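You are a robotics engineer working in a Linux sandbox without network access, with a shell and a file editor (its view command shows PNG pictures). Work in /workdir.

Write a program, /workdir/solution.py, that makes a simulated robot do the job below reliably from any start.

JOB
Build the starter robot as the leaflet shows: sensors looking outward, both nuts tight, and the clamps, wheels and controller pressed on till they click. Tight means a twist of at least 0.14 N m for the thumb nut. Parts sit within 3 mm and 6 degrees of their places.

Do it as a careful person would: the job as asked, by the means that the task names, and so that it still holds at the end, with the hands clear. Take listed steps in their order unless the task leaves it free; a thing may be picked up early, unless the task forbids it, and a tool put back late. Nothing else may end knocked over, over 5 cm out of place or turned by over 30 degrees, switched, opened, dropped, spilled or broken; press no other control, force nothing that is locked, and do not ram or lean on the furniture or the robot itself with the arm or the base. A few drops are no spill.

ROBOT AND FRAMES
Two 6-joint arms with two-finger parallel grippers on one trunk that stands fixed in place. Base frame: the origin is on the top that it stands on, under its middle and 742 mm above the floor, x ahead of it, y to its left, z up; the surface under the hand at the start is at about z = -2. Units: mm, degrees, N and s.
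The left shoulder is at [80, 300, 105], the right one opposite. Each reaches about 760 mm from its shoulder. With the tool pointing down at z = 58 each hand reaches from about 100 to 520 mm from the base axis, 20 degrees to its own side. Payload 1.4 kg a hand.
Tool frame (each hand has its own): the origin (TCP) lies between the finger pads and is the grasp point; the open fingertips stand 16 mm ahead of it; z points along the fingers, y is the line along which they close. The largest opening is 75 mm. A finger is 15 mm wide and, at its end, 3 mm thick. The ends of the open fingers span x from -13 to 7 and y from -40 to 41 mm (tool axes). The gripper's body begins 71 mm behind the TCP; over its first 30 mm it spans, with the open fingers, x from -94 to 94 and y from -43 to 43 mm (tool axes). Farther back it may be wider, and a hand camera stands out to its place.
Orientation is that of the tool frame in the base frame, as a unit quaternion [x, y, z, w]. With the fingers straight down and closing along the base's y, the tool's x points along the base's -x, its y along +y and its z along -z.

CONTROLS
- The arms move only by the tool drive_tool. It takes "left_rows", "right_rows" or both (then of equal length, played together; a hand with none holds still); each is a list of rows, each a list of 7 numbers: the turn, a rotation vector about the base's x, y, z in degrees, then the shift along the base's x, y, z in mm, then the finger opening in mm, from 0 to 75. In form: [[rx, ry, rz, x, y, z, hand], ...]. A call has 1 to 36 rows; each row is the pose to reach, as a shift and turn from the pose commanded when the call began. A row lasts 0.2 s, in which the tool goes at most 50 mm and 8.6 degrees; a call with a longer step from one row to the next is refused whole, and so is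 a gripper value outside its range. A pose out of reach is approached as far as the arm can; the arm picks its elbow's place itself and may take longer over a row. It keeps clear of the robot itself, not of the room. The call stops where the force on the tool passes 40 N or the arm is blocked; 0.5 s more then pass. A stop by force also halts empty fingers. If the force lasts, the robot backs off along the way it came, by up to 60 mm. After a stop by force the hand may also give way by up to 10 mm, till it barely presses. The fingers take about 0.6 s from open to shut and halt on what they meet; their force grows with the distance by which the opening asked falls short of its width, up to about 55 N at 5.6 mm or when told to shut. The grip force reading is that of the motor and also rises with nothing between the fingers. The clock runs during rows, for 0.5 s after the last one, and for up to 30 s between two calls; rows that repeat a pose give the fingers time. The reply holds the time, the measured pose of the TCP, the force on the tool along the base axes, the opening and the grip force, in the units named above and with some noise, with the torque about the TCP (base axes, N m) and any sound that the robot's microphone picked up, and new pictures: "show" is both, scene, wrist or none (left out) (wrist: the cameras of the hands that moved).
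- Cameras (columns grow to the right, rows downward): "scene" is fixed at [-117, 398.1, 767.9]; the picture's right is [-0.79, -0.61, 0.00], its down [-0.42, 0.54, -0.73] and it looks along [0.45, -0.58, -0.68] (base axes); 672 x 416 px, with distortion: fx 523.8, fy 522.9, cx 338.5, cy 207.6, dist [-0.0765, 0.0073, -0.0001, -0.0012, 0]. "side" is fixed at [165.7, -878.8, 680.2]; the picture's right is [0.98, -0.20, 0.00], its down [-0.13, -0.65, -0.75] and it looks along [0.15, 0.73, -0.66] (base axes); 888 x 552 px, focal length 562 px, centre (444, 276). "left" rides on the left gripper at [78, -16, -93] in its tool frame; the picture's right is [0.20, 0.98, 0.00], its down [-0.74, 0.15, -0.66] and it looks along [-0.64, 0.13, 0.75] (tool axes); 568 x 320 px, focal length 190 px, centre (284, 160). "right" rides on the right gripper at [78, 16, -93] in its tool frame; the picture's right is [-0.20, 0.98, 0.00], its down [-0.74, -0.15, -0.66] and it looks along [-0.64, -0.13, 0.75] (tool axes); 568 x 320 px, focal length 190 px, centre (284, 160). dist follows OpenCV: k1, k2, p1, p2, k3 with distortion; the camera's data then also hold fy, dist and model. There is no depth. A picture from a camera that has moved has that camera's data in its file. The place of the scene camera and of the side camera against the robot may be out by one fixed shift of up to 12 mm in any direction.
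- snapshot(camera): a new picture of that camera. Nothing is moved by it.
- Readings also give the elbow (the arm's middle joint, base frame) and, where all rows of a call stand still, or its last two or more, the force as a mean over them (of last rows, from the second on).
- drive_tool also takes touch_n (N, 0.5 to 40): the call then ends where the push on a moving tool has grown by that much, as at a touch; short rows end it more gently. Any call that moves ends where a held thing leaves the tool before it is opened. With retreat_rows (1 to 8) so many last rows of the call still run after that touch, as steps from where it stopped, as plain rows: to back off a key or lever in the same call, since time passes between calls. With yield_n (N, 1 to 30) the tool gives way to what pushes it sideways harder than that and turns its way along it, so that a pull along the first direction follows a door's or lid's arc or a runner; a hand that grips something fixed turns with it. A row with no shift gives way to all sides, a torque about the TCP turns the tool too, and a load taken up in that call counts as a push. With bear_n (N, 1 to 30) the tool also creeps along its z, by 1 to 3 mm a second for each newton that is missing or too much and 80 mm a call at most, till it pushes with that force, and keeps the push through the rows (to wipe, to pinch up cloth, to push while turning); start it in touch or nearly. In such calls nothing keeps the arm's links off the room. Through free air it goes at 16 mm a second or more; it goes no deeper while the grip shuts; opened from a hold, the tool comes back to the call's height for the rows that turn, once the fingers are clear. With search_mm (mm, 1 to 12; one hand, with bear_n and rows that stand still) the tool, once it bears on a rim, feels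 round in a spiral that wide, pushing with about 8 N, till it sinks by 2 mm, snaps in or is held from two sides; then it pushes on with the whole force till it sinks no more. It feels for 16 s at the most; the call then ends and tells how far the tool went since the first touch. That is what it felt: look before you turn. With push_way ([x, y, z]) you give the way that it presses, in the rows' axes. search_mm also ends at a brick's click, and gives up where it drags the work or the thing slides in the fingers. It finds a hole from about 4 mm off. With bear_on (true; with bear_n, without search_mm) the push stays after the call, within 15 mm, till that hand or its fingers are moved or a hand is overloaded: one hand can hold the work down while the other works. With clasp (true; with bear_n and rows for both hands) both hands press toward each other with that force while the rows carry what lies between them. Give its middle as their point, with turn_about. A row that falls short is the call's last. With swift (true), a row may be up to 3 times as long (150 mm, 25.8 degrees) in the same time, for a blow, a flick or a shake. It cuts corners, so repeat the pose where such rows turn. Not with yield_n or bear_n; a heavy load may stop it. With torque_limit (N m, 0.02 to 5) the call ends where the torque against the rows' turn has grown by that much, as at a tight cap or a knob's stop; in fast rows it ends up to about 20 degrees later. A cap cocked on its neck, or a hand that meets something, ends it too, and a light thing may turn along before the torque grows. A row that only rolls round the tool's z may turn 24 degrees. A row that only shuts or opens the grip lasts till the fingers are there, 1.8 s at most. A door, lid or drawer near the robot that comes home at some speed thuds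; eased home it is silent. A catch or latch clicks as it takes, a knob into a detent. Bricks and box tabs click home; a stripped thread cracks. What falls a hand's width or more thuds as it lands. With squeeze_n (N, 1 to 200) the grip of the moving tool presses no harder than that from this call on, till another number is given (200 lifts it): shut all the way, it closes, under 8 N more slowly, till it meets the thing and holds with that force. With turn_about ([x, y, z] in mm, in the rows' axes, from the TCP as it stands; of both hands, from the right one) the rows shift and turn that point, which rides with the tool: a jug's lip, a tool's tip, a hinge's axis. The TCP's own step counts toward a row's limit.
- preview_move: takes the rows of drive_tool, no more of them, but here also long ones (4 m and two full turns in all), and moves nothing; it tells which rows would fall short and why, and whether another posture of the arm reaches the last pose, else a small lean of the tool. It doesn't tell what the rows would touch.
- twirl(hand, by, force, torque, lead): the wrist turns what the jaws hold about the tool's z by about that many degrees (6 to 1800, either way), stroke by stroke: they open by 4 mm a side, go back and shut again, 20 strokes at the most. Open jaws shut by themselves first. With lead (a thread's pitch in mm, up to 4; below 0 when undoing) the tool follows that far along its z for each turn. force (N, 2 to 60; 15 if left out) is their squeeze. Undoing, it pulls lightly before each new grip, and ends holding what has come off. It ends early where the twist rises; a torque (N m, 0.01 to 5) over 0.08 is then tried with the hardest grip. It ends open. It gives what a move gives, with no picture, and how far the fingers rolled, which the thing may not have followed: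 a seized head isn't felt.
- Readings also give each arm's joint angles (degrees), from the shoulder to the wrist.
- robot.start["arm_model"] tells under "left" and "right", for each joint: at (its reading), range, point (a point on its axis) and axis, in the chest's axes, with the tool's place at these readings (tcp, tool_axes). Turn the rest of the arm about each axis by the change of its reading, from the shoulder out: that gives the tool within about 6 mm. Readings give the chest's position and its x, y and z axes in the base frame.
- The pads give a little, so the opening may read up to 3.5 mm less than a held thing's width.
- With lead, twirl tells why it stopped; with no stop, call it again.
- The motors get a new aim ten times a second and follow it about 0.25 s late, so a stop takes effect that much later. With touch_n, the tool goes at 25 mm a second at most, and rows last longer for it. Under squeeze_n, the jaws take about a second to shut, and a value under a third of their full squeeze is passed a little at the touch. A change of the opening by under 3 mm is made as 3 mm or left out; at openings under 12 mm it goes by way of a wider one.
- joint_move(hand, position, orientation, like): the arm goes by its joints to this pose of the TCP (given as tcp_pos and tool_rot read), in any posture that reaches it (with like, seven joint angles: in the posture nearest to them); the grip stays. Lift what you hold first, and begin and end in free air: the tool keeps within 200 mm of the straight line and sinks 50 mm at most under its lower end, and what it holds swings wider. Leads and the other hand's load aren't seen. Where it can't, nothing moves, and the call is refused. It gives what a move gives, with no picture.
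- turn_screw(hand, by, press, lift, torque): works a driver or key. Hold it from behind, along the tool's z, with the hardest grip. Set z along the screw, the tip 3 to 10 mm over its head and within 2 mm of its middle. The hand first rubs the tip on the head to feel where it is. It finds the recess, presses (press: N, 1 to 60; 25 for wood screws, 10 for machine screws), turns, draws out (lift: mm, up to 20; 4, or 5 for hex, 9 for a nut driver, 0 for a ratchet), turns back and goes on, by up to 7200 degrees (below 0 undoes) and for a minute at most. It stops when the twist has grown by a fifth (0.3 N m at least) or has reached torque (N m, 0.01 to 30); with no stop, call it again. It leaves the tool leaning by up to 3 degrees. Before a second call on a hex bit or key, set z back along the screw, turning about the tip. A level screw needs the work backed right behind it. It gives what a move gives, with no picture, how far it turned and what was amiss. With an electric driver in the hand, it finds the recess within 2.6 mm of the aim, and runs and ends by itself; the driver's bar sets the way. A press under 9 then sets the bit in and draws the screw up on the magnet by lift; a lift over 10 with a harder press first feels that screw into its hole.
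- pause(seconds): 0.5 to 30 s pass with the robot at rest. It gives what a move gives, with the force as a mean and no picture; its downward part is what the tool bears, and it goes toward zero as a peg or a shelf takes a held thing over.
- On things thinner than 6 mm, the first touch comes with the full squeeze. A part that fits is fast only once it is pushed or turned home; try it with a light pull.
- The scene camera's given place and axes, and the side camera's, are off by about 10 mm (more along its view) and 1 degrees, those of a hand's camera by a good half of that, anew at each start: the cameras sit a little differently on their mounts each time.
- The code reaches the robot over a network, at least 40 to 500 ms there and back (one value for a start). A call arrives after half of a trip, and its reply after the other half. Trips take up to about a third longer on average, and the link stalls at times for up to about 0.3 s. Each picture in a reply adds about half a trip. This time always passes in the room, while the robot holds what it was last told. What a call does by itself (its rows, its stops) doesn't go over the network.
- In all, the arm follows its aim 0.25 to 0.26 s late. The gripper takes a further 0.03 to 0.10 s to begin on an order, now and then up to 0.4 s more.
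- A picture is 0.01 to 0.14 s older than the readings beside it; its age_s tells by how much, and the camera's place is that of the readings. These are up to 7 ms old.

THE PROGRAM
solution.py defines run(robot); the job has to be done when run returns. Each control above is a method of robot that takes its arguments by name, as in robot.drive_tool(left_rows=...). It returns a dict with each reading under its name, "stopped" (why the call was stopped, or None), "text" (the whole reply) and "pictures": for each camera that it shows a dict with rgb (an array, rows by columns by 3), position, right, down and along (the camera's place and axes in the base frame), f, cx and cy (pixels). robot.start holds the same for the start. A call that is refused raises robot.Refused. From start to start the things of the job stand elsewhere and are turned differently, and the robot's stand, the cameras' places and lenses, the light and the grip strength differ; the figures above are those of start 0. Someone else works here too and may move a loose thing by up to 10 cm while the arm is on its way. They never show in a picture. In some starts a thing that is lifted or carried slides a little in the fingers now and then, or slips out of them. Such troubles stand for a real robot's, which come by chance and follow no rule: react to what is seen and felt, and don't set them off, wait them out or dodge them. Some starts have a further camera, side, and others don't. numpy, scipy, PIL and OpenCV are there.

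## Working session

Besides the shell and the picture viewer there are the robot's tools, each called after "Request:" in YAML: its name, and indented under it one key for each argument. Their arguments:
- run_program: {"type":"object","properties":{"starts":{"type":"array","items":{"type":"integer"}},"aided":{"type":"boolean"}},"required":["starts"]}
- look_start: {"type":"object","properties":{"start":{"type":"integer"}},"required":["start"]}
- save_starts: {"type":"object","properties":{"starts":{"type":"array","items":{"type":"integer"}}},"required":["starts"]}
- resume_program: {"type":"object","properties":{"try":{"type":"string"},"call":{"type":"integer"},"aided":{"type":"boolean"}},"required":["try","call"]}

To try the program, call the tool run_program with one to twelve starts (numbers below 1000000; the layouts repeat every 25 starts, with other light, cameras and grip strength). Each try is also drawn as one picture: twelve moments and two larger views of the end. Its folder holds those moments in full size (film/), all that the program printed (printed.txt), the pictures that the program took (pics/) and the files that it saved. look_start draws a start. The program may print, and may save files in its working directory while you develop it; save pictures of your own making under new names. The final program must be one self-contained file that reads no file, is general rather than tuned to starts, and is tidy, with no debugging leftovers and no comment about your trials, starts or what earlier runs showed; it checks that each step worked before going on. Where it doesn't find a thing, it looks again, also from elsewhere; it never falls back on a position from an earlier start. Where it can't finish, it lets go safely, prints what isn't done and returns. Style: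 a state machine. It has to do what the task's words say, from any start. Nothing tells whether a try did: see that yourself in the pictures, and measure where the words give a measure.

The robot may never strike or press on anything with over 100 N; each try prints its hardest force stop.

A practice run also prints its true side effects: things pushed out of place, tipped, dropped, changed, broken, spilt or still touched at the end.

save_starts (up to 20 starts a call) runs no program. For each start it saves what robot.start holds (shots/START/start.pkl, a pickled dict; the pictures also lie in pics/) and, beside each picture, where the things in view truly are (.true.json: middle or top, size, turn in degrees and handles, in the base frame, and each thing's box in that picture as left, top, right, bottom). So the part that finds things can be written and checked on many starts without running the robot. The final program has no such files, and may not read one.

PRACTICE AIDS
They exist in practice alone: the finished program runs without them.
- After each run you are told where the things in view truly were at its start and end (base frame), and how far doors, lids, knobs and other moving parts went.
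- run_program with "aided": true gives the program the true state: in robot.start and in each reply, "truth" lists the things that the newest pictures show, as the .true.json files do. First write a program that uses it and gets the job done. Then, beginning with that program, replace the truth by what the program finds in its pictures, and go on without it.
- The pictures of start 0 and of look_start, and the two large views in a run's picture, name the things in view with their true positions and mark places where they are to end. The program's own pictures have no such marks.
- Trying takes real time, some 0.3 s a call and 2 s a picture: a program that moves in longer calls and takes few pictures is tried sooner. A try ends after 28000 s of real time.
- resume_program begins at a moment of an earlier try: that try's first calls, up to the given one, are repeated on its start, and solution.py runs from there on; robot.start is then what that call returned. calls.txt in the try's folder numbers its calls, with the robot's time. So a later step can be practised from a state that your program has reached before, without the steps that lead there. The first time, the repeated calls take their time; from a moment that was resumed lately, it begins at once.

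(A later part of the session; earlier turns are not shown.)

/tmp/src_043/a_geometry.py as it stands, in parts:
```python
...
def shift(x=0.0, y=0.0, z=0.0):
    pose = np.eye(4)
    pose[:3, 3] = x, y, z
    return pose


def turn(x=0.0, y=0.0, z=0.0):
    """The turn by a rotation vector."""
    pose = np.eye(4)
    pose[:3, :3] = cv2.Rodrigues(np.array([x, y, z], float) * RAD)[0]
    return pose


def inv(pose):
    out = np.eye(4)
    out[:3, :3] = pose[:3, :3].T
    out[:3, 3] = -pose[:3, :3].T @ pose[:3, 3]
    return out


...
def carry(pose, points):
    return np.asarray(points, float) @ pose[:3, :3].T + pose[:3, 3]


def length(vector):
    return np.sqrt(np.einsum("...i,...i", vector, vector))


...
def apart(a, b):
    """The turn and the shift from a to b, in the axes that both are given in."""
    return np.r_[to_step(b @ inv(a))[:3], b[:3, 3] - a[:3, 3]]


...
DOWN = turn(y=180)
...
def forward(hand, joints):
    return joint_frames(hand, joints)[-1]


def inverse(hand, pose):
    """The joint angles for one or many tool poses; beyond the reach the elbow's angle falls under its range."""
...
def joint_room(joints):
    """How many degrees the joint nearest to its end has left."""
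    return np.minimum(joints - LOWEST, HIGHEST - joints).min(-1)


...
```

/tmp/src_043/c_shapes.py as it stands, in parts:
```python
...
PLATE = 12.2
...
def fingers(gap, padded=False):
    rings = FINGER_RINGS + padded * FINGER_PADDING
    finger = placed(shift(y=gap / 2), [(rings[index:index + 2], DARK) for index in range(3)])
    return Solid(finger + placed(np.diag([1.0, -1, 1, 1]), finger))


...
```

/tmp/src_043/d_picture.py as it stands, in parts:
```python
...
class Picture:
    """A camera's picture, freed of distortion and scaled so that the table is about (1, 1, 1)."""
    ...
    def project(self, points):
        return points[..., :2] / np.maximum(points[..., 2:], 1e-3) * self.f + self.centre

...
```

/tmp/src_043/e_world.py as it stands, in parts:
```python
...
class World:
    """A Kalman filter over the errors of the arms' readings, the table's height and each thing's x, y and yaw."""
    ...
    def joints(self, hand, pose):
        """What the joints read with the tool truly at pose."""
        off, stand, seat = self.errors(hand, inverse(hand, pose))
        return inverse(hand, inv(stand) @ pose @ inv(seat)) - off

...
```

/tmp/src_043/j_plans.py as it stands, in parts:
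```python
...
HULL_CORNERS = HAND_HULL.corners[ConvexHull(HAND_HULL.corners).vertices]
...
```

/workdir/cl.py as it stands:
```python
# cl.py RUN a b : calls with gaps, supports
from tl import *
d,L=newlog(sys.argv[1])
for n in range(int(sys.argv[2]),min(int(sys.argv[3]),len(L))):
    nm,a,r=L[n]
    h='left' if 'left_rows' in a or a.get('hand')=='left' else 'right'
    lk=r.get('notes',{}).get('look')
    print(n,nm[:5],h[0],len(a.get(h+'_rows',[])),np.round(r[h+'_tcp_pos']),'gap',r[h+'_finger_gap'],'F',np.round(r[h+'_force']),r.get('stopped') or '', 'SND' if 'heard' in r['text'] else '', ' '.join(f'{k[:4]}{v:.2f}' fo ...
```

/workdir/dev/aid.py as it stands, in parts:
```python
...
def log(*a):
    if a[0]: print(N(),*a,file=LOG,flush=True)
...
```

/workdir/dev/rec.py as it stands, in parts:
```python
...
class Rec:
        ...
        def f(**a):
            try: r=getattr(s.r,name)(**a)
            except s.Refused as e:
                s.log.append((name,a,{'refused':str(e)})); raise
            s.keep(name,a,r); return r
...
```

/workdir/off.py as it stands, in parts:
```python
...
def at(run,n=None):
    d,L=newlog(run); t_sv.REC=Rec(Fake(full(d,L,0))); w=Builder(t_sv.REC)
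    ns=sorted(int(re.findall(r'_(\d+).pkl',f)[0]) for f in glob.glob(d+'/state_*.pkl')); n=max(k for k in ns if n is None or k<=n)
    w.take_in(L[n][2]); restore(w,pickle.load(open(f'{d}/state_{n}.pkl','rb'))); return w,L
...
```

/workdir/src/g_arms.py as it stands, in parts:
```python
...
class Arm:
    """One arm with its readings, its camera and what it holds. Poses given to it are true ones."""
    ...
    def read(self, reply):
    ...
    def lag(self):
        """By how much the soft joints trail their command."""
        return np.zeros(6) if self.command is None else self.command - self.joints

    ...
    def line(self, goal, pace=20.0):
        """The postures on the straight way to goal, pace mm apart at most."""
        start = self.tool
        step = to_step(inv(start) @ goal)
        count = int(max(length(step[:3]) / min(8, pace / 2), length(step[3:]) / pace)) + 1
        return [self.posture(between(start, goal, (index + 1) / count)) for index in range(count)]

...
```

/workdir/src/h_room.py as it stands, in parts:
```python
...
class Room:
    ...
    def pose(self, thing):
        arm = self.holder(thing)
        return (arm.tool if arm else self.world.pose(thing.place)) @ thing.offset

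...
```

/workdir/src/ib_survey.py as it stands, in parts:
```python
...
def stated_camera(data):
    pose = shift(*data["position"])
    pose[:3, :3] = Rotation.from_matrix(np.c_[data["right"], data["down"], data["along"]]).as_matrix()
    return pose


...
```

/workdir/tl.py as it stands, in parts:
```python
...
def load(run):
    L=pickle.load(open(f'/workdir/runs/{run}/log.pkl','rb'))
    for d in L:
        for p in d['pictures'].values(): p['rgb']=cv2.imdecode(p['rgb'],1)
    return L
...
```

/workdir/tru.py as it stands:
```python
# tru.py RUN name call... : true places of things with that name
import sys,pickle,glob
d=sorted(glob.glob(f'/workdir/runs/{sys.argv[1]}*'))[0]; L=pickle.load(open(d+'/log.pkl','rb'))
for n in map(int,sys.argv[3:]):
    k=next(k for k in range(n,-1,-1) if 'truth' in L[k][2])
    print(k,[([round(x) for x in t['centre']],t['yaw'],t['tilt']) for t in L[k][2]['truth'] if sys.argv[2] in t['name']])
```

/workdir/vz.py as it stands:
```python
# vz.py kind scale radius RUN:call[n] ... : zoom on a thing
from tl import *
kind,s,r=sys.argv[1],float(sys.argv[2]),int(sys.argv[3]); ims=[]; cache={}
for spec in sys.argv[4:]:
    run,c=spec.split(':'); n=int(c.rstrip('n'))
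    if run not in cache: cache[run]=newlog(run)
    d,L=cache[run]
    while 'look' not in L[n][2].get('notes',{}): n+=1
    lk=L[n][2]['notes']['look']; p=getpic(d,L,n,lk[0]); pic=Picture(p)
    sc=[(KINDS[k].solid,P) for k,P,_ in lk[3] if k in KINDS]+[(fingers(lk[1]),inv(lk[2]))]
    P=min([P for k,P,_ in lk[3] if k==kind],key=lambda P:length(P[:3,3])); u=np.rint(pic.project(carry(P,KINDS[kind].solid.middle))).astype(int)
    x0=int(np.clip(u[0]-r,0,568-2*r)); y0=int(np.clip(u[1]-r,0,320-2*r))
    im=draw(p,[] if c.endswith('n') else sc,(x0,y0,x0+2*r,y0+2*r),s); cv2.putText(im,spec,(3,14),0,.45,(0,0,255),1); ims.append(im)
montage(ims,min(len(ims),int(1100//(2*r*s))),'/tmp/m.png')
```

```bash
cd /workdir && grep -n "^LEAFLET" -A2 src/c_shapes.py; grep -n "def distance" -A12 src/b_solids.py; cat > t_q.py <<'E'
from off import *
import pickle
ims=[]
for run,s,cam in (('043_start8',8,'side'),('043_start13',13,'side'),('043_start4',4,'side')):
    w,L=at(run,300); P=w.pose(w.leaflet); data=pickle.load(open(f'shots/{s}/start.pkl','rb'))['pictures'][cam]
    pic=Picture(data); V=inv(stated_camera(data))@P; im=np.ascontiguousarray(data['rgb'][...,::-1]); k=2
    im=cv2.resize(im,None,fx=k,fy=k,interpolation=cv2.INTER_CUBIC)
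    def px(p): return tuple((pic.project(carry(V,np.array([p],float)))[0]*k).astype(int).tolist())
    for x in range(-1100,-599,100):
        for y in range(-200,201,100): cv2.circle(im,px((x,y,0)),2,(0,0,255) if y else (255,0,0),-1)
    for x in (-600,-700,-800): cv2.line(im,px((x,0,0)),px((x,150,260)),(255,0,255),1)
    c=np.clip(px((-780,0,80)),(160,150),9999); ims.append(im[c[1]-150:c[1]+150,c[0]-160:c[0]+160])
cv2.imwrite('/tmp/m.png',np.hstack(ims))
E
python3 t_q.py && echo ok
```

```text
51:LEAFLET = Solid([(np.array([[(x, 0, 0), (x, 190, 0), (x, 152, 264)] for x in (-214, 214)], float), CREAM)])
52-
53-# ------------------------------------------------------------------ the gripper, in the tool's frame
118:    def distance(self, points, limit):
119-        """How near the nearest of the points comes, up to limit; under 0 inside."""
120-        near = points[((points > self.low - limit) & (points < self.high + limit)).all(1)]
121-        if not len(near):
122-            return limit
123-        return min(np.maximum.reduceat(self.normals @ near.T - self.offsets[:, None], self.first[:-1]).min(), limit)
124-
125-
ok
```

View /tmp/m.png

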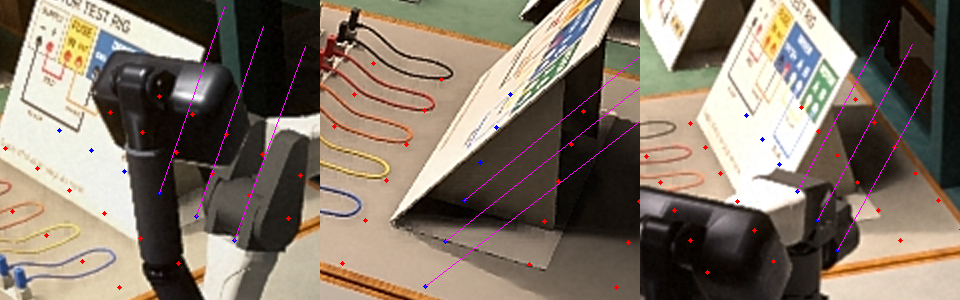

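```bash
cd /workdir && python3 cl.py 043_start13 340 348 | cut -c1-100; python3 tru.py 043_start13 sensor 341 342 348 | cut -c1-150; cat > t_q.py <<'E'
import glob,re,pickle,numpy as np
for r in sorted(glob.glob('runs/04[0-3]*')+glob.glob('runs/03[4-9]*')):
    try: ls=[l.split() for l in open(r+'/dbg.txt')]; L=None
    except Exception: continue
    k=None
    for w in ls:
        if len(w)>2 and w[1]=='plan': k=w[2]; tl=''.join(w[-2:])
        if len(w)>2 and w[1]=='set' and k in('sensor',):
            L=L or pickle.load(open(r+'/log.pkl','rb')); n=int(w[0]); h='left' if 'left_rows' in L[n][1] else 'right'
            if n+3>=len(L): continue
            P=[np.array(L[i][2][h+'_tcp_pos']) for i in range(n-2,n+4)]
            def tr(i):
                c=[t for t in L[i][2].get('truth',[]) if k in t['name']]; t=min(c,key=lambda t:np.hypot(*(t['centre'][:2]-P[2][:2])),default=None); return t and t['tilt']
            print(r[5:],k,tl,w[2],'tilt',tr(n-3),tr(n+3),np.diff(P,axis=0).round(1).tolist()[:4],L[n][2][h+'_force'])
E
python3 t_q.py
```

```text
340 drive l 3 [297.  37.  76.] gap 17.1 F [ 1. -1. -1.]   nut0.60 sens0.66 spac0.63 spac0.00
341 drive l 27 [409. 477.  72.] gap 17.1 F [-1. -1. -1.]   sens0.62 chas0.49
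342 drive l 5 [410. 478.  39.] gap 17.1 F [0. 0. 0.]   sens0.62 chas0.51
343 drive l 3 [411. 478.  33.] gap 17.1 F [2. 1. 0.]   
344 drive l 4 [410. 477.  30.] gap 17.1 F [1. 1. 4.]   
345 drive l 1 [410. 477.  30.] gap 17.1 F [0. 1. 2.]   
346 drive l 1 [410. 477.  29.] gap 28.2 F [-0.  0.  0.]   
347 drive l 1 [411. 475.  29.] gap 28.2 F [2. 2. 0.]   
341 [([348, 395, 27], 85.0, 1), ([334, 427, 27], 129.0, 2), ([413, 470, 55], 44.0, 0)]
342 [([348, 395, 27], 85.0, 1), ([334, 427, 27], 129.0, 2), ([413, 471, 23], 45.0, 0)]
348 [([348, 395, 27], 85.0, 1), ([334, 427, 27], 129.0, 2), ([415, 469, 5], 45.0, 67)]
039_start3 sensor [-23,-23] -0.3 tilt 1 0 [[0.1, 0.1, -5.0], [0.1, 1.2, 0.3], [-0.4, -0.3, -1.1], [-0.1, 0.7, 0.1]] [-0.7, 1.0, 2.7]
040_start12 sensor [0,0] 0.8 tilt 0 0 [[0.0, 0.4, -2.4], [-0.1, 0.1, 0.1], [0.1, 0.1, -0.6], [-0.2, 0.0, 0.1]] [-0.7, 0.4, 3.3]
043_start0 sensor [-23,-23] -0.0 tilt 1 0 [[1.4, -0.2, -2.8], [-0.2, -0.6, 0.0], [-0.8, 0.6, -2.0], [0.0, 0.0, 0.0]] [0.6, -0.5, 3.6]
043_start13 sensor [0,0] 0.7 tilt 0 67 [[-0.6, -0.9, -3.6], [0.1, -0.3, 0.1], [-0.2, 0.1, -0.5], [0.7, -1.8, 0.3]] [0.3, 1.4, 2.5]
043_start14 sensor [-11,-11] -0.3 tilt 1 0 [[0.2, 0.1, -3.5], [-0.1, -0.4, 0.2], [-1.0, 0.7, -2.2], [-1.5, 0.2, -0.6]] [0.6, -0.6, 2.0]
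043_start19 sensor [-11,-11] 1.2 tilt 1 0 [[0.2, 0.2, -2.3], [-0.1, 0.1, 0.1], [0.1, 0.1, -1.4], [0.0, 0.0, 0.1]] [0.3, 0.3, 3.4]
043_start22 sensor [0,0] 0.1 tilt 0 0 [[0.0, 0.1, -4.4], [-0.2, -0.1, 0.3], [0.3, -0.3, -0.4], [-0.4, 0.4, -0.3]] [-0.5, -0.5, 2.3]
043_start22 sensor [-11,-11] 1.4 tilt 0 0 [[0.4, 1.1, -1.8], [0.4, -0.2, 0.1], [-0.3, 0.1, -1.8], [-0.2, -0.2, -0.4]] [-1.3, -2.3, 2.0]
043_start22 sensor [22,22] 0.5 tilt 0 1 [[0.8, -1.0, -4.1], [0.1, -0.3, 0.2], [0.0, 0.3, -0.1], [0.2, -1.2, -0.3]] [0.6, 0.0, 1.0]
043_start37 sensor [11,11] 0.6 tilt 2 0 [[-0.4, 0.9, -3.3], [-0.3, 0.0, 0.3], [0.0, -0.1, -2.0], [-0.8, 0.7, 0.1]] [1.5, 0.7, 1.8]
043_start37 sensor [-34,-34] -0.3 tilt 1 0 [[1.7, 1.6, -4.7], [0.1, 0.3, 0.1], [-0.2, -0.4, -1.0], [0.1, -0.1, -0.3]] [-0.2, -1.9, 1.4]
```

```bash
cd /workdir && sed -n '/^# ---.*arm/,/^def inverse/p' src/a_geometry.py | head -50; grep -n "def joint_room" -A4 src/a_geometry.py; sed -n '/^NUT/,/^NUT/p;/^# ---.*gripper/,$p' src/c_shapes.py; cat t_far.py | head -20
```

```text
# ------------------------------------------------------------------ arm kinematics

BASE = {"left": np.array([60.0, 300.0, 105.0]), "right": np.array([60.0, -300.0, 105.0])}
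LINKS = ((0, 0, 0), (20, 0, 0), (0, 0, 264), (-60, 0, 245), (0, 0, 74.05), (0, 0, 0))
AXES = (2, 1, 1, 1, 0, 2)
FLANGE = np.array([44.0, 0.0, 166.3])
LOWEST = np.array([-148.0, -88, 14, -88, -88, -118])
HIGHEST = np.array([148.0, 118, 158, 88, 88, 118])


def joint_frames(hand, joints):
    """The frames of the six joints and of the tool."""
    pose, frames = shift(*BASE[hand]), []
    for link, axis, angle in zip(LINKS, AXES, joints):
        pose = pose @ shift(*link) @ turn(*(np.eye(3)[axis] * angle))
        frames.append(pose)
    return frames + [pose @ shift(*FLANGE)]


def forward(hand, joints):
    return joint_frames(hand, joints)[-1]


def inverse(hand, pose):
149:def joint_room(joints):
150-    """How many degrees the joint nearest to its end has left."""
151-    return np.minimum(joints - LOWEST, HIGHEST - joints).min(-1)
152-
153-
NUT = Solid([rod(0, 0, 5.8, (0, 5.6), BRONZE), rod(0, 0, 11, (5.6, 15), BRASS, 20), rod(0, 0, 2.5, (15, 15.02), BLACK, 12)])
CONTROLLER = Solid([box((-10.5, 10.5), (-19, 19), (8.3, 9.9), NAVY), box((-7, 7), (-13, 5.1), (9.9, 18.8), STEEL),
                    box((-4, 4), (13.7, 19.5), (9.9, 12.9), WHITE),
                    *paired([box((7, 8.1), (-16.1, 14.2), (0, 5.9), BRONZE), box((6.4, 8.8), (-16.1, 14.3), (5.9, 8.3), BLACK)])])
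STRIP = Solid([box((-70, 70), (-18, 18), (0, 2), WHITE),
               *[piece for x in (-52, 0, 52) for piece in placed(shift(x), rim(7.8, 3, 2.6, (2, 8), WHITE))]])
WHEEL_STAND = Solid([box((-18, 18), (-24, 24), (0, 3), WHITE), box((-9, 9), (-16, 16), (3, 12), WHITE)])
DECK_STAND = Solid([rod(0, 0, 42, (0, 12), WHITE)])
LEAFLET = Solid([(np.array([[(x, 0, 0), (x, 190, 0), (x, 152, 264)] for x in (-214, 214)], float), CREAM)])

# ------------------------------------------------------------------ the gripper, in the tool's frame
# ------------------------------------------------------------------ the gripper, in the tool's frame


MOUNTS = {"left": to_pose([-34.2, -28.0, 74.85, 78.2, -15.5, -92.3]), "right": to_pose([-29.45, -36.05, 96.8, 78.8, 15.9, -93.4])}
MOUNTS = {"left": to_pose([-34.2, -28.0, 74.85, 78.2, -15.5, -92.3]), "right": to_pose([-29.45, -36.05, 96.8, 78.8, 15.9, -93.4])}
FINGER_RINGS = np.array([[(front, inner, z), (front - 0.04 * (outer - inner), outer, z), (back, outer, z), (back, inner, z)]
FINGER_RINGS = np.array([[(front, inner, z), (front - 0.04 * (outer - inner), outer, z), (back, outer, z), (back, inner, z)]
                         for z, front, back, inner, outer in ((16, 6.15, -5.05, -0.1, 2.85), (-10.9, 6.58, -30.07, 0.85, 7.4),
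                         for z, front, back, inner, outer in ((16, 6.15, -5.05, -0.1, 2.85), (-10.9, 6.58, -30.07, 0.85, 7.4),
                                                              (-53.1, 7.18, -69.32, 4.1, 24.9), (-60.9, 7.29, -76.57, 4.7, 24.85))])
                                                              (-53.1, 7.18, -69.32, 4.1, 24.9), (-60.9, 7.29, -76.57, 4.7, 24.85))])
FINGER_PADDING = np.dstack([np.outer((-1.6, -8, -8, -8), (0, 0, 1, 1)), np.outer((0, 2.2, 0, 0), (0, 1, 1, 0)), np.zeros((4, 4))])
FINGER_PADDING = np.dstack([np.outer((-1.6, -8, -8, -8), (0, 0, 1, 1)), np.outer((0, 2.2, 0, 0), (0, 1, 1, 0)), np.zeros((4, 4))])




def fingers(gap, padded=False):
def fingers(gap, padded=False):
    rings = FINGER_RINGS + padded * FINGER_PADDING
    rings = FINGER_RINGS + padded * FINGER_PADDING
    finger = placed(shift(y=gap / 2), [(rings[index:index + 2], DARK) for index in range(3)])
    finger = placed(shift(y=gap / 2), [(rings[index:index + 2], DARK) for index in range(3)])
    return Solid(finger + placed(np.diag([1.0, -1, 1, 1]), finger))
    return Solid(finger + placed(np.diag([1.0, -1, 1, 1]), finger))




def housing(hand, gap):
def housing(hand, gap):
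    side = 1 if hand == "left" else -1
    side = 1 if hand == "left" else -1
    return Solid([box((-88, -6), (-48, 48), (-100, -63), DARK),
    return Solid([box((-88, -6), (-48, 48), (-100, -63), DARK),
                  box((-18, 13), (side * (gap / 2 + 29), side * (gap / 2 - 30)), (-75, -55), DARK)])
                  box((-18, 13), (side * (gap / 2 + 29), side * (gap / 2 - 30)), (-75, -55), DARK)])




import json,glob,numpy as np,sys
def things(s):
    out={}
    for f in glob.glob(f'shots/{s}/pics/*.true.json'):
        j=json.load(open(f)); j=j if isinstance(j,list) else j.get('things',j)
        for t in j: out[(t['name'],tuple(t.get('centre',t.get('top',[0,0,0]))))]=t
    return out
S=sorted(int(s.split('/')[1]) for s in glob.glob('shots/*'))
for lay in range(25):
  row=[]
  for s in [s for s in S if s%25==lay]:
    r=sorted([(min(np.hypot(c[0]-60,c[1]-y) for y in (300,-300)),n.split()[-1]) for (n,c) in things(s) if 'leaflet' not in n])
    row.append(f"{s}: "+' '.join(f'{n}{d:.0f}' for d,n in r if d>615 or d<140))
  print(' | '.join(row))
```

```bash
cd /workdir && python3 t_far.py | grep "[a-z]"; cat > t_q.py <<'E'
from off import *
for low in (3,6,9,14,20):
    out=[]
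    for th in (-40,-45,-48,-50,-52,-54,-56,-58,30,34,38,42):
        R=turn(y=-abs(th))@DOWN@turn(z=180*(th>0))
        if (R[2,0]<0)!=(th<0): R=R@turn(z=180)
        z=low-carry(R,fingers(0).corners)[:,2].min()-4
        hull=carry(shift(z=z)@R,HULL_CORNERS)[:,2].min()+4
        r=max((r for r in range(500,800) if joint_room(inverse('left',shift(60+r,300,z)@R))>2),default=0)
        out.append(f"{th}:{r+carry(R,fingers(0).corners)[:,0].max():.0f}/{hull:.0f}")
    print(low,*out)
E
python3 t_q.py
```

```text
4: spacer681 | 29: spacer681 | 500004: spacer681
5: motor99 | 30: motor99
6: wheel118 | 31: wheel118
7: spacer650 spacer676 sensor754 clamp803 nut832 sensor880 sensor883 | 32:  | 57:  | 82: spacer650 spacer676 sensor754 clamp803 nut832 sensor880 sensor883 | 1007: spacer650 spacer676 sensor754 clamp803 nut832 sensor880 sensor883
9: spacer137 board649 motor663 clamp692 wheel715 spacer751 | 34: wheel109 | 1009: wheel109
11: spacer127 | 36: clamp127
12: motor123 | 37: nut700
14: spacer637 sensor703 | 39: motor137 | 500014: motor137
16:  | 41: wheel137
17: sensor130 | 42: sensor130
23: battery117 nut118 | 48: 
24: wheel656 clamp692 battery706 | 49: wheel656 clamp692 battery706 | 500024: wheel656 clamp692 battery706
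3 -40:662/20 -45:677/8 -48:689/1 -50:698/-4 -52:706/-8 -54:713/-13 -56:720/-18 -58:727/-22 30:13/14 34:14/7 38:15/-0 42:15/-7
6 -40:661/23 -45:677/11 -48:689/4 -50:698/-1 -52:705/-5 -54:713/-10 -56:720/-15 -58:727/-19 30:13/17 34:14/10 38:15/3 42:15/-4
9 -40:660/26 -45:676/14 -48:688/7 -50:697/2 -52:705/-2 -54:712/-7 -56:719/-12 -58:726/-16 30:13/20 34:14/13 38:15/6 42:15/-1
14 -40:659/31 -45:675/19 -48:687/12 -50:696/7 -52:704/3 -54:711/-2 -56:718/-7 -58:725/-11 30:13/25 34:14/18 38:15/11 42:15/4
20 -40:657/37 -45:673/25 -48:686/18 -50:695/13 -52:702/9 -54:710/4 -56:717/-1 -58:724/-5 30:13/31 34:14/24 38:15/17 42:15/10
```

```bash
cd /workdir && cat > t_q.py <<'E'
from off import *
for n in (526,558,603,625,657,675,706,708,757):
    w,L=at('043_start22',n); a=w.arms[0]; print(n,a.joints.round(),a.lag.round(1),apart(forward('left',a.joints),forward('left',a.command)))
E
python3 t_q.py; python3 cl.py 043_start22 684 703 | cut -c1-60 | awk '{printf "%s | ",$0}' | tr -s ' '; python3 vz.py nut 3 40 043_start37:954n 043_start37:981 043_start37:984n >/dev/null && echo ok
```

```text
526 [-20.   3. 114.  64.  -0.  21.] [ 0.  -0.1 -0.3  0.2  0.1 -0.1] [-0.2 -0.2  0.1  0.9 -0.7  1.6]
558 [-18. -10. 125.  63.  -0.  -7.] [ 0.  -0.2 -0.2  0.1  0.1  0. ] [-0.2 -0.3  0.   0.7 -0.4  1.3]
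603 [-91.  -6. 130.  67. -21.  53.] [ 1.5 -4.3  3.3  0.8  0.3  1.4] [ 0.3  0.5  0.3  3.8 18.9  0.5]
625 [ 17. -11. 122.  81.   0.   1.] [ 5.   3.2 -2.5  0.2 -0.5  5. ] [-0.8  0.6  0.   4.6 19.9  0.8]
657 [ -9.  -9. 127.  71.   6. -31.] [ 5.9  0.8 -0.8  0.4 -0.5  5.8] [-0.4 -0.1  0.1  5.7 20.4  0.5]
675 [ 15. -12. 123.  81.   0.   0.] [ 5.4  2.7 -2.4 -0.1 -0.6  5.5] [-0.7  0.1 -0.1  4.9 20.6  1.3]
706 [-42. -38. 139.  76.  11.  85.] [ 9.6 -0.6 -0.1  3.2  0.2 10.3] [ 0.5  0.5 -0.5  5.4 19.5  1. ]
684 drive l 1 [272. 42. 26.] gap 11.2 F [-1. 1. -1.] | 685 drive l 3 [270. 44. 37.] gap 11.2 F [ 1. -1. -1.] | 686 drive l 3 [266. 45. 71.] gap 11.2 F [-1. 0. -1.] nu | 687 drive l 36 [149. 207. 95.] gap 11.2 F [ 1. 1. -0.] | 688 drive l 8 [152. 220. 103.] gap 11.2 F [-0. 2. -0.] sp | 689 drive l 5 [154. 222. 83.] gap 11.2 F [1. 1. 1.] spac0 | 690 drive l 2 [155. 222. 79.] gap 11.2 F [ 1. -1. 0.] sp | 691 drive l 2 [156. 222. 76.] gap 11.2 F [-1. -0. -0.] sp | 692 drive l 4 [155. 222. 70.] gap 11.2 F [-1. -0. 1.] sp | 693 drive l 4 [155. 223. 64.] gap 11.2 F [ 0. -1. 1.] sp | 694 drive l 4 [155. 223. 63.] gap 11.2 F [-1. -1. 4.] sp | 695 drive l 2 [155. 223. 63.] gap 11.2 F [-2. -0. 8.] | 696 drive l 2 [157. 226. 58.] gap 11.2 F [ 2. 1. -0.] | 697 drive l 4 [155. 223. 53.] gap 11.2 F [ 2. -0. 2.] sp | 698 drive l 4 [154. 223. 48.] gap 11.2 F [ 2. -1. 1.] sp | 699 drive l 4 [154. 224. 42.] gap 11.2 F [ 0. -2. 0.] sp | 700 drive l 4 [154. 223. 38.] gap 11.2 F [ 2. -0. 2.] sp | 701 drive l 4 [154. 223. 37.] gap 11.2 F [-0. 1. 6.] sp | 702 drive l 2 [152. 223. 36.] gap 11.2 F [1. 0. 4.] | okTraceback (most recent call last):
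  File "/workdir/t_q.py", line 3, in <module>
    w,L=at('043_start22',n); a=w.arms[0]; print(n,a.joints.round(),a.lag.round(1),apart(forward('left',a.joints),forward('left',a.command)))
        ~~^^^^^^^^^^^^^^^^^
  File "/workdir/off.py", line 7, in at
    w.take_in(L[n][2]); restore(w,pickle.load(open(f'{d}/state_{n}.pkl','rb'))); return w,L
    ~~~~~~~~~^^^^^^^^^
  File "<string>", line 43, in take_in
  File "/workdir/src/h_room.py", line 63, in take_in
    arm.read(reply)
    ~~~~~~~~^^^^^^^
  File "/workdir/src/g_arms.py", line 44, in read
    angles = np.array(reply[self.hand + "_joint angles"])[[0, 1, 3, 4, 5, 6]] - (0, 0, 0, 0, 90, 0)
                      ~~~~~^^^^^^^^^^^^^^^^^^^^^^^^^^^^^
KeyError: 'left_joint angles'
```

View /tmp/m.png

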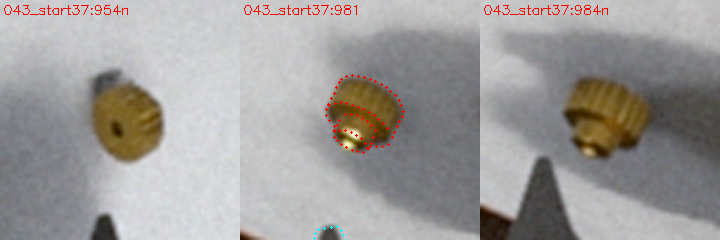

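```bash
cd /workdir && cat > t_q.py <<'E'
import pickle,numpy as np
L=pickle.load(open('runs/043_start22/log.pkl','rb'))
for n in range(577,592):
    nm,a,r=L[n]; print(n,nm[:5],np.round(a['left_rows'][-1][3:6],1) if 'left_rows' in a else np.round(a['position'],1),len(a.get('left_rows',[])),r['left_tcp_pos'],r['left_force'],r['left_joint angles'][:4],'OOR' if 'out of reach' in r['text'] else '')
print(L[581][2]['text'].split('\n')[9:10])
E
python3 t_q.py
```

```text
577 drive [-0.2  0.  -4.4] 4 [183.4, 222.1, 59.9] [1.2, -1.3, 0.4] [74.6, -28.3, 0.0, 146.9] 
578 drive [-0.5 -0.1 -5.1] 4 [182.7, 222.3, 55.1] [-0.1, -0.2, 0.4] [74.9, -27.9, 0.0, 147.9] 
579 drive [-0.2  0.5 -4.8] 4 [182.6, 222.2, 50.3] [0.4, 0.8, 1.4] [75.0, -27.6, 0.0, 148.9] 
580 drive [-0.1 -0.2 -4.8] 4 [182.5, 222.4, 45.0] [-1.1, 0.1, 0.8] [75.3, -26.9, 0.0, 150.0] 
581 drive [-0.2  0.6 -5.2] 4 [182.3, 222.3, 45.0] [0.1, -0.9, -0.1] [75.4, -26.9, 0.0, 150.0] OOR
582 joint [182.3 222.3  45. ] 0 [182.3, 222.4, 45.0] [0.1, 0.1, 0.8] [75.4, -26.8, 0.0, 149.9] 
583 drive [-1.9 -1.2 -0. ] 2 [180.9, 221.7, 45.0] [1.1, 1.2, 0.7] [76.1, -26.8, 0.0, 149.9] 
584 drive [ 1.3  2.1 -5.4] 4 [181.0, 221.7, 45.0] [0.0, 0.9, -0.2] [76.1, -26.8, 0.0, 149.9] OOR
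585 joint [181.  221.7  45. ] 0 [181.1, 221.8, 45.0] [0.1, 0.2, -0.2] [76.0, -26.8, 0.0, 149.9] 
586 drive [0.7 2.4 0.1] 2 [181.1, 222.0, 45.2] [0.4, -0.7, 0.5] [76.0, -26.9, 0.0, 149.9] 
587 drive [0.7 2.4 0. ] 2 [181.1, 222.0, 45.2] [0.4, -0.5, -0.1] [76.0, -26.9, 0.0, 149.9] 
588 drive [0.7 2.4 0. ] 2 [181.1, 222.0, 45.2] [0.3, -0.1, 0.0] [76.0, -26.9, 0.0, 149.9] 
589 drive [0.6 2.4 0. ] 2 [181.1, 222.0, 45.2] [-0.9, -0.7, -0.2] [76.0, -26.9, 0.0, 149.9] 
590 drive [ 0.6  2.4 -0. ] 2 [181.1, 222.0, 45.2] [0.0, -0.8, 0.0] [76.0, -26.9, 0.0, 149.9] 
591 drive [ 0.5  2.4 -0. ] 2 [181.1, 222.0, 45.2] [-0.8, -0.3, 0.2] [76.0, -26.9, 0.0, 149.9] 
["left hand out of reach, approached as far as the arm can: row 2 (row 2: the arm would meet the robot's body; short by 4.0 mm and 0.0 degrees)"]
```

```bash
cd /workdir && cat > t_q.py <<'E'
from off import *
import glob,pickle
W=World(); S=collections.defaultdict(list)
for r in sorted(glob.glob('runs/04[0-3]*')):
    ls=[l.split() for l in open(r+'/dbg.txt')]; L=pickle.load(open(r+'/log.pkl','rb')); out=[]
    for i,w in enumerate(ls):
        if len(w)>2 and w[1]=='plan': kk=w[2]
        if len(w)>2 and w[1]=='set' and int(w[0])+3<len(L):
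            lk=L[int(w[0])+3][2].get('notes',{}).get('look')
            if lk:
                c=[(length(p[:3,3]),s) for k,p,s in lk[3] if k==kk and s is not None]
                if c: S[kk].append(round(float(min(c)[1]),2))
        if len(w)>2 and w[1]=='pressed':
            n=int(w[0]); f=next((x for x in ls[i:] if len(x)>1 and x[1]=='fitted'),None)
            if not f or f[2]=='controller': continue
            k=f[2]; h,_,mount,ths=L[n][2]['notes']['look']; a=Arm(h,W,None); a.read(L[n][2]); T1=a.tool; a.read(L[n-1][2]); T0=a.tool
            C=T1@mount@[p for kk_,p,s in ths if kk_=='chassis'][0]; z=carry(inv(C)@T0,(0,0,16))[2]-PLATE-{'motor':16,'clamp':19}[k]
            out.append(f"{k[0]}{z+0.11*a.force[2]:.1f}@{a.force[2]:.0f}:{w[-1].split(']')[0]}")
    if out: print(r[5:],*out)
for k in S: print(k,sorted(S[k]))
E
python3 t_q.py
```

```text
043_start0 c3.4@21:0 c3.6@20:0
043_start13 c2.3@19:0 c2.3@20:0
043_start14 c1.0@20:0 c-0.2@21:0
043_start19 c3.0@22:0 c3.0@22:0
043_start2 c-1.0@19:0 c0.6@21:2 c-3.0@28:1 c-3.0@31:1 c1.8@20:1 c-0.3@29:1 c-2.7@29:1 c1.4@22:1 c-1.9@27:1 c-2.4@32:1
043_start22 c2.8@17:0 c2.9@17:0
043_start37 c0.9@22:0 c1.0@22:0
043_start6 m4.9@24:0 m2.4@22:0
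043_start8 c2.1@20:0 c2.4@22:0
motor [0.55, 0.61, 0.63]
clamp [0.34, 0.5, 0.58, 0.6, 0.61, 0.61, 0.63, 0.64, 0.65, 0.66, 0.66, 0.67, 0.67, 0.68, 0.68, 0.69, 0.69, 0.69, 0.7, 0.7, 0.7, 0.71, 0.71, 0.71, 0.71, 0.72, 0.73, 0.73, 0.73, 0.74, 0.75, 0.75, 0.75, 0.76, 0.77, 0.77, 0.78, 0.78, 0.79, 0.79, 0.8, 0.8, 0.8, 0.81]
deck [0.49, 0.55, 0.57, 0.64, 0.65]
nut [0.46, 0.55, 0.55, 0.61, 0.68]
sensor [0.22, 0.55, 0.58, 0.61, 0.61, 0.63, 0.66, 0.69, 0.69, 0.7]
controller [0.72]
battery [0.57, 0.64, 0.7, 0.78]
spacer [0.55, 0.59, 0.59, 0.61]
wheel [0.63, 0.64, 0.64, 0.64, 0.65, 0.65, 0.66, 0.66, 0.69, 0.71, 0.73, 0.75, 0.75]
```

```bash
cd /workdir && for k in motor sensor battery spacer deck; do echo -n "$k: "; grep -h "fitted $k" runs/04[0-3]*/dbg.txt | tr -s ' ' | sed 's/T\[[^]]*\][^ ]*//; s/\[ /[/' | awk '{z=$NF; sub(/\].*/,"",z); if(($5>1.0||$5<-1.0||z+0>1||$6<0.42)) printf "%s%s/%s(%s) ",substr($4,1,1),$5,$6,z}'; echo; done
```

```text
motor: T0.0/0.26(23) T1.8/0.5(3) F3.6/0.55(3) F3.4/0.57(3) F3.4/0.27(-3) T-2.4/0.55(-1) T-0.8/0.4(-1) T2.0/0.57(1) T-2.5/0.37(3) T2.0/0.46(2) F2.6/0.56(2) F3.2/0.54(3) 
sensor: T-1.4/0.57(-1) T1.8/0.57(0) T-1.2/0.61(-1) T1.1/0.51(-1) 
battery: T-1.4/0.85(-2) T-1.5/0.8(-1) 
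spacer: T-1.4/0.56(-1) T-1.3/0.49(-1) T-1.6/0.65(-1) T1.2/0.57(0) T-1.4/0.42(-1) T-1.3/0.73(0) T-1.2/0.59(-1) T-1.2/0.4(0) T-1.6/0.46(0) T0.0/0.23(0) T-0.3/0.41(0) T-1.7/0.46(0) T0.2/0.35(0) 
deck: T0.4/0.38(0) T1.5/0.62(0) T1.1/0.65(0) T1.9/0.66(-1) T1.3/0.54(-1) T1.6/0.48(0) T2.5/0.44(0) 
```

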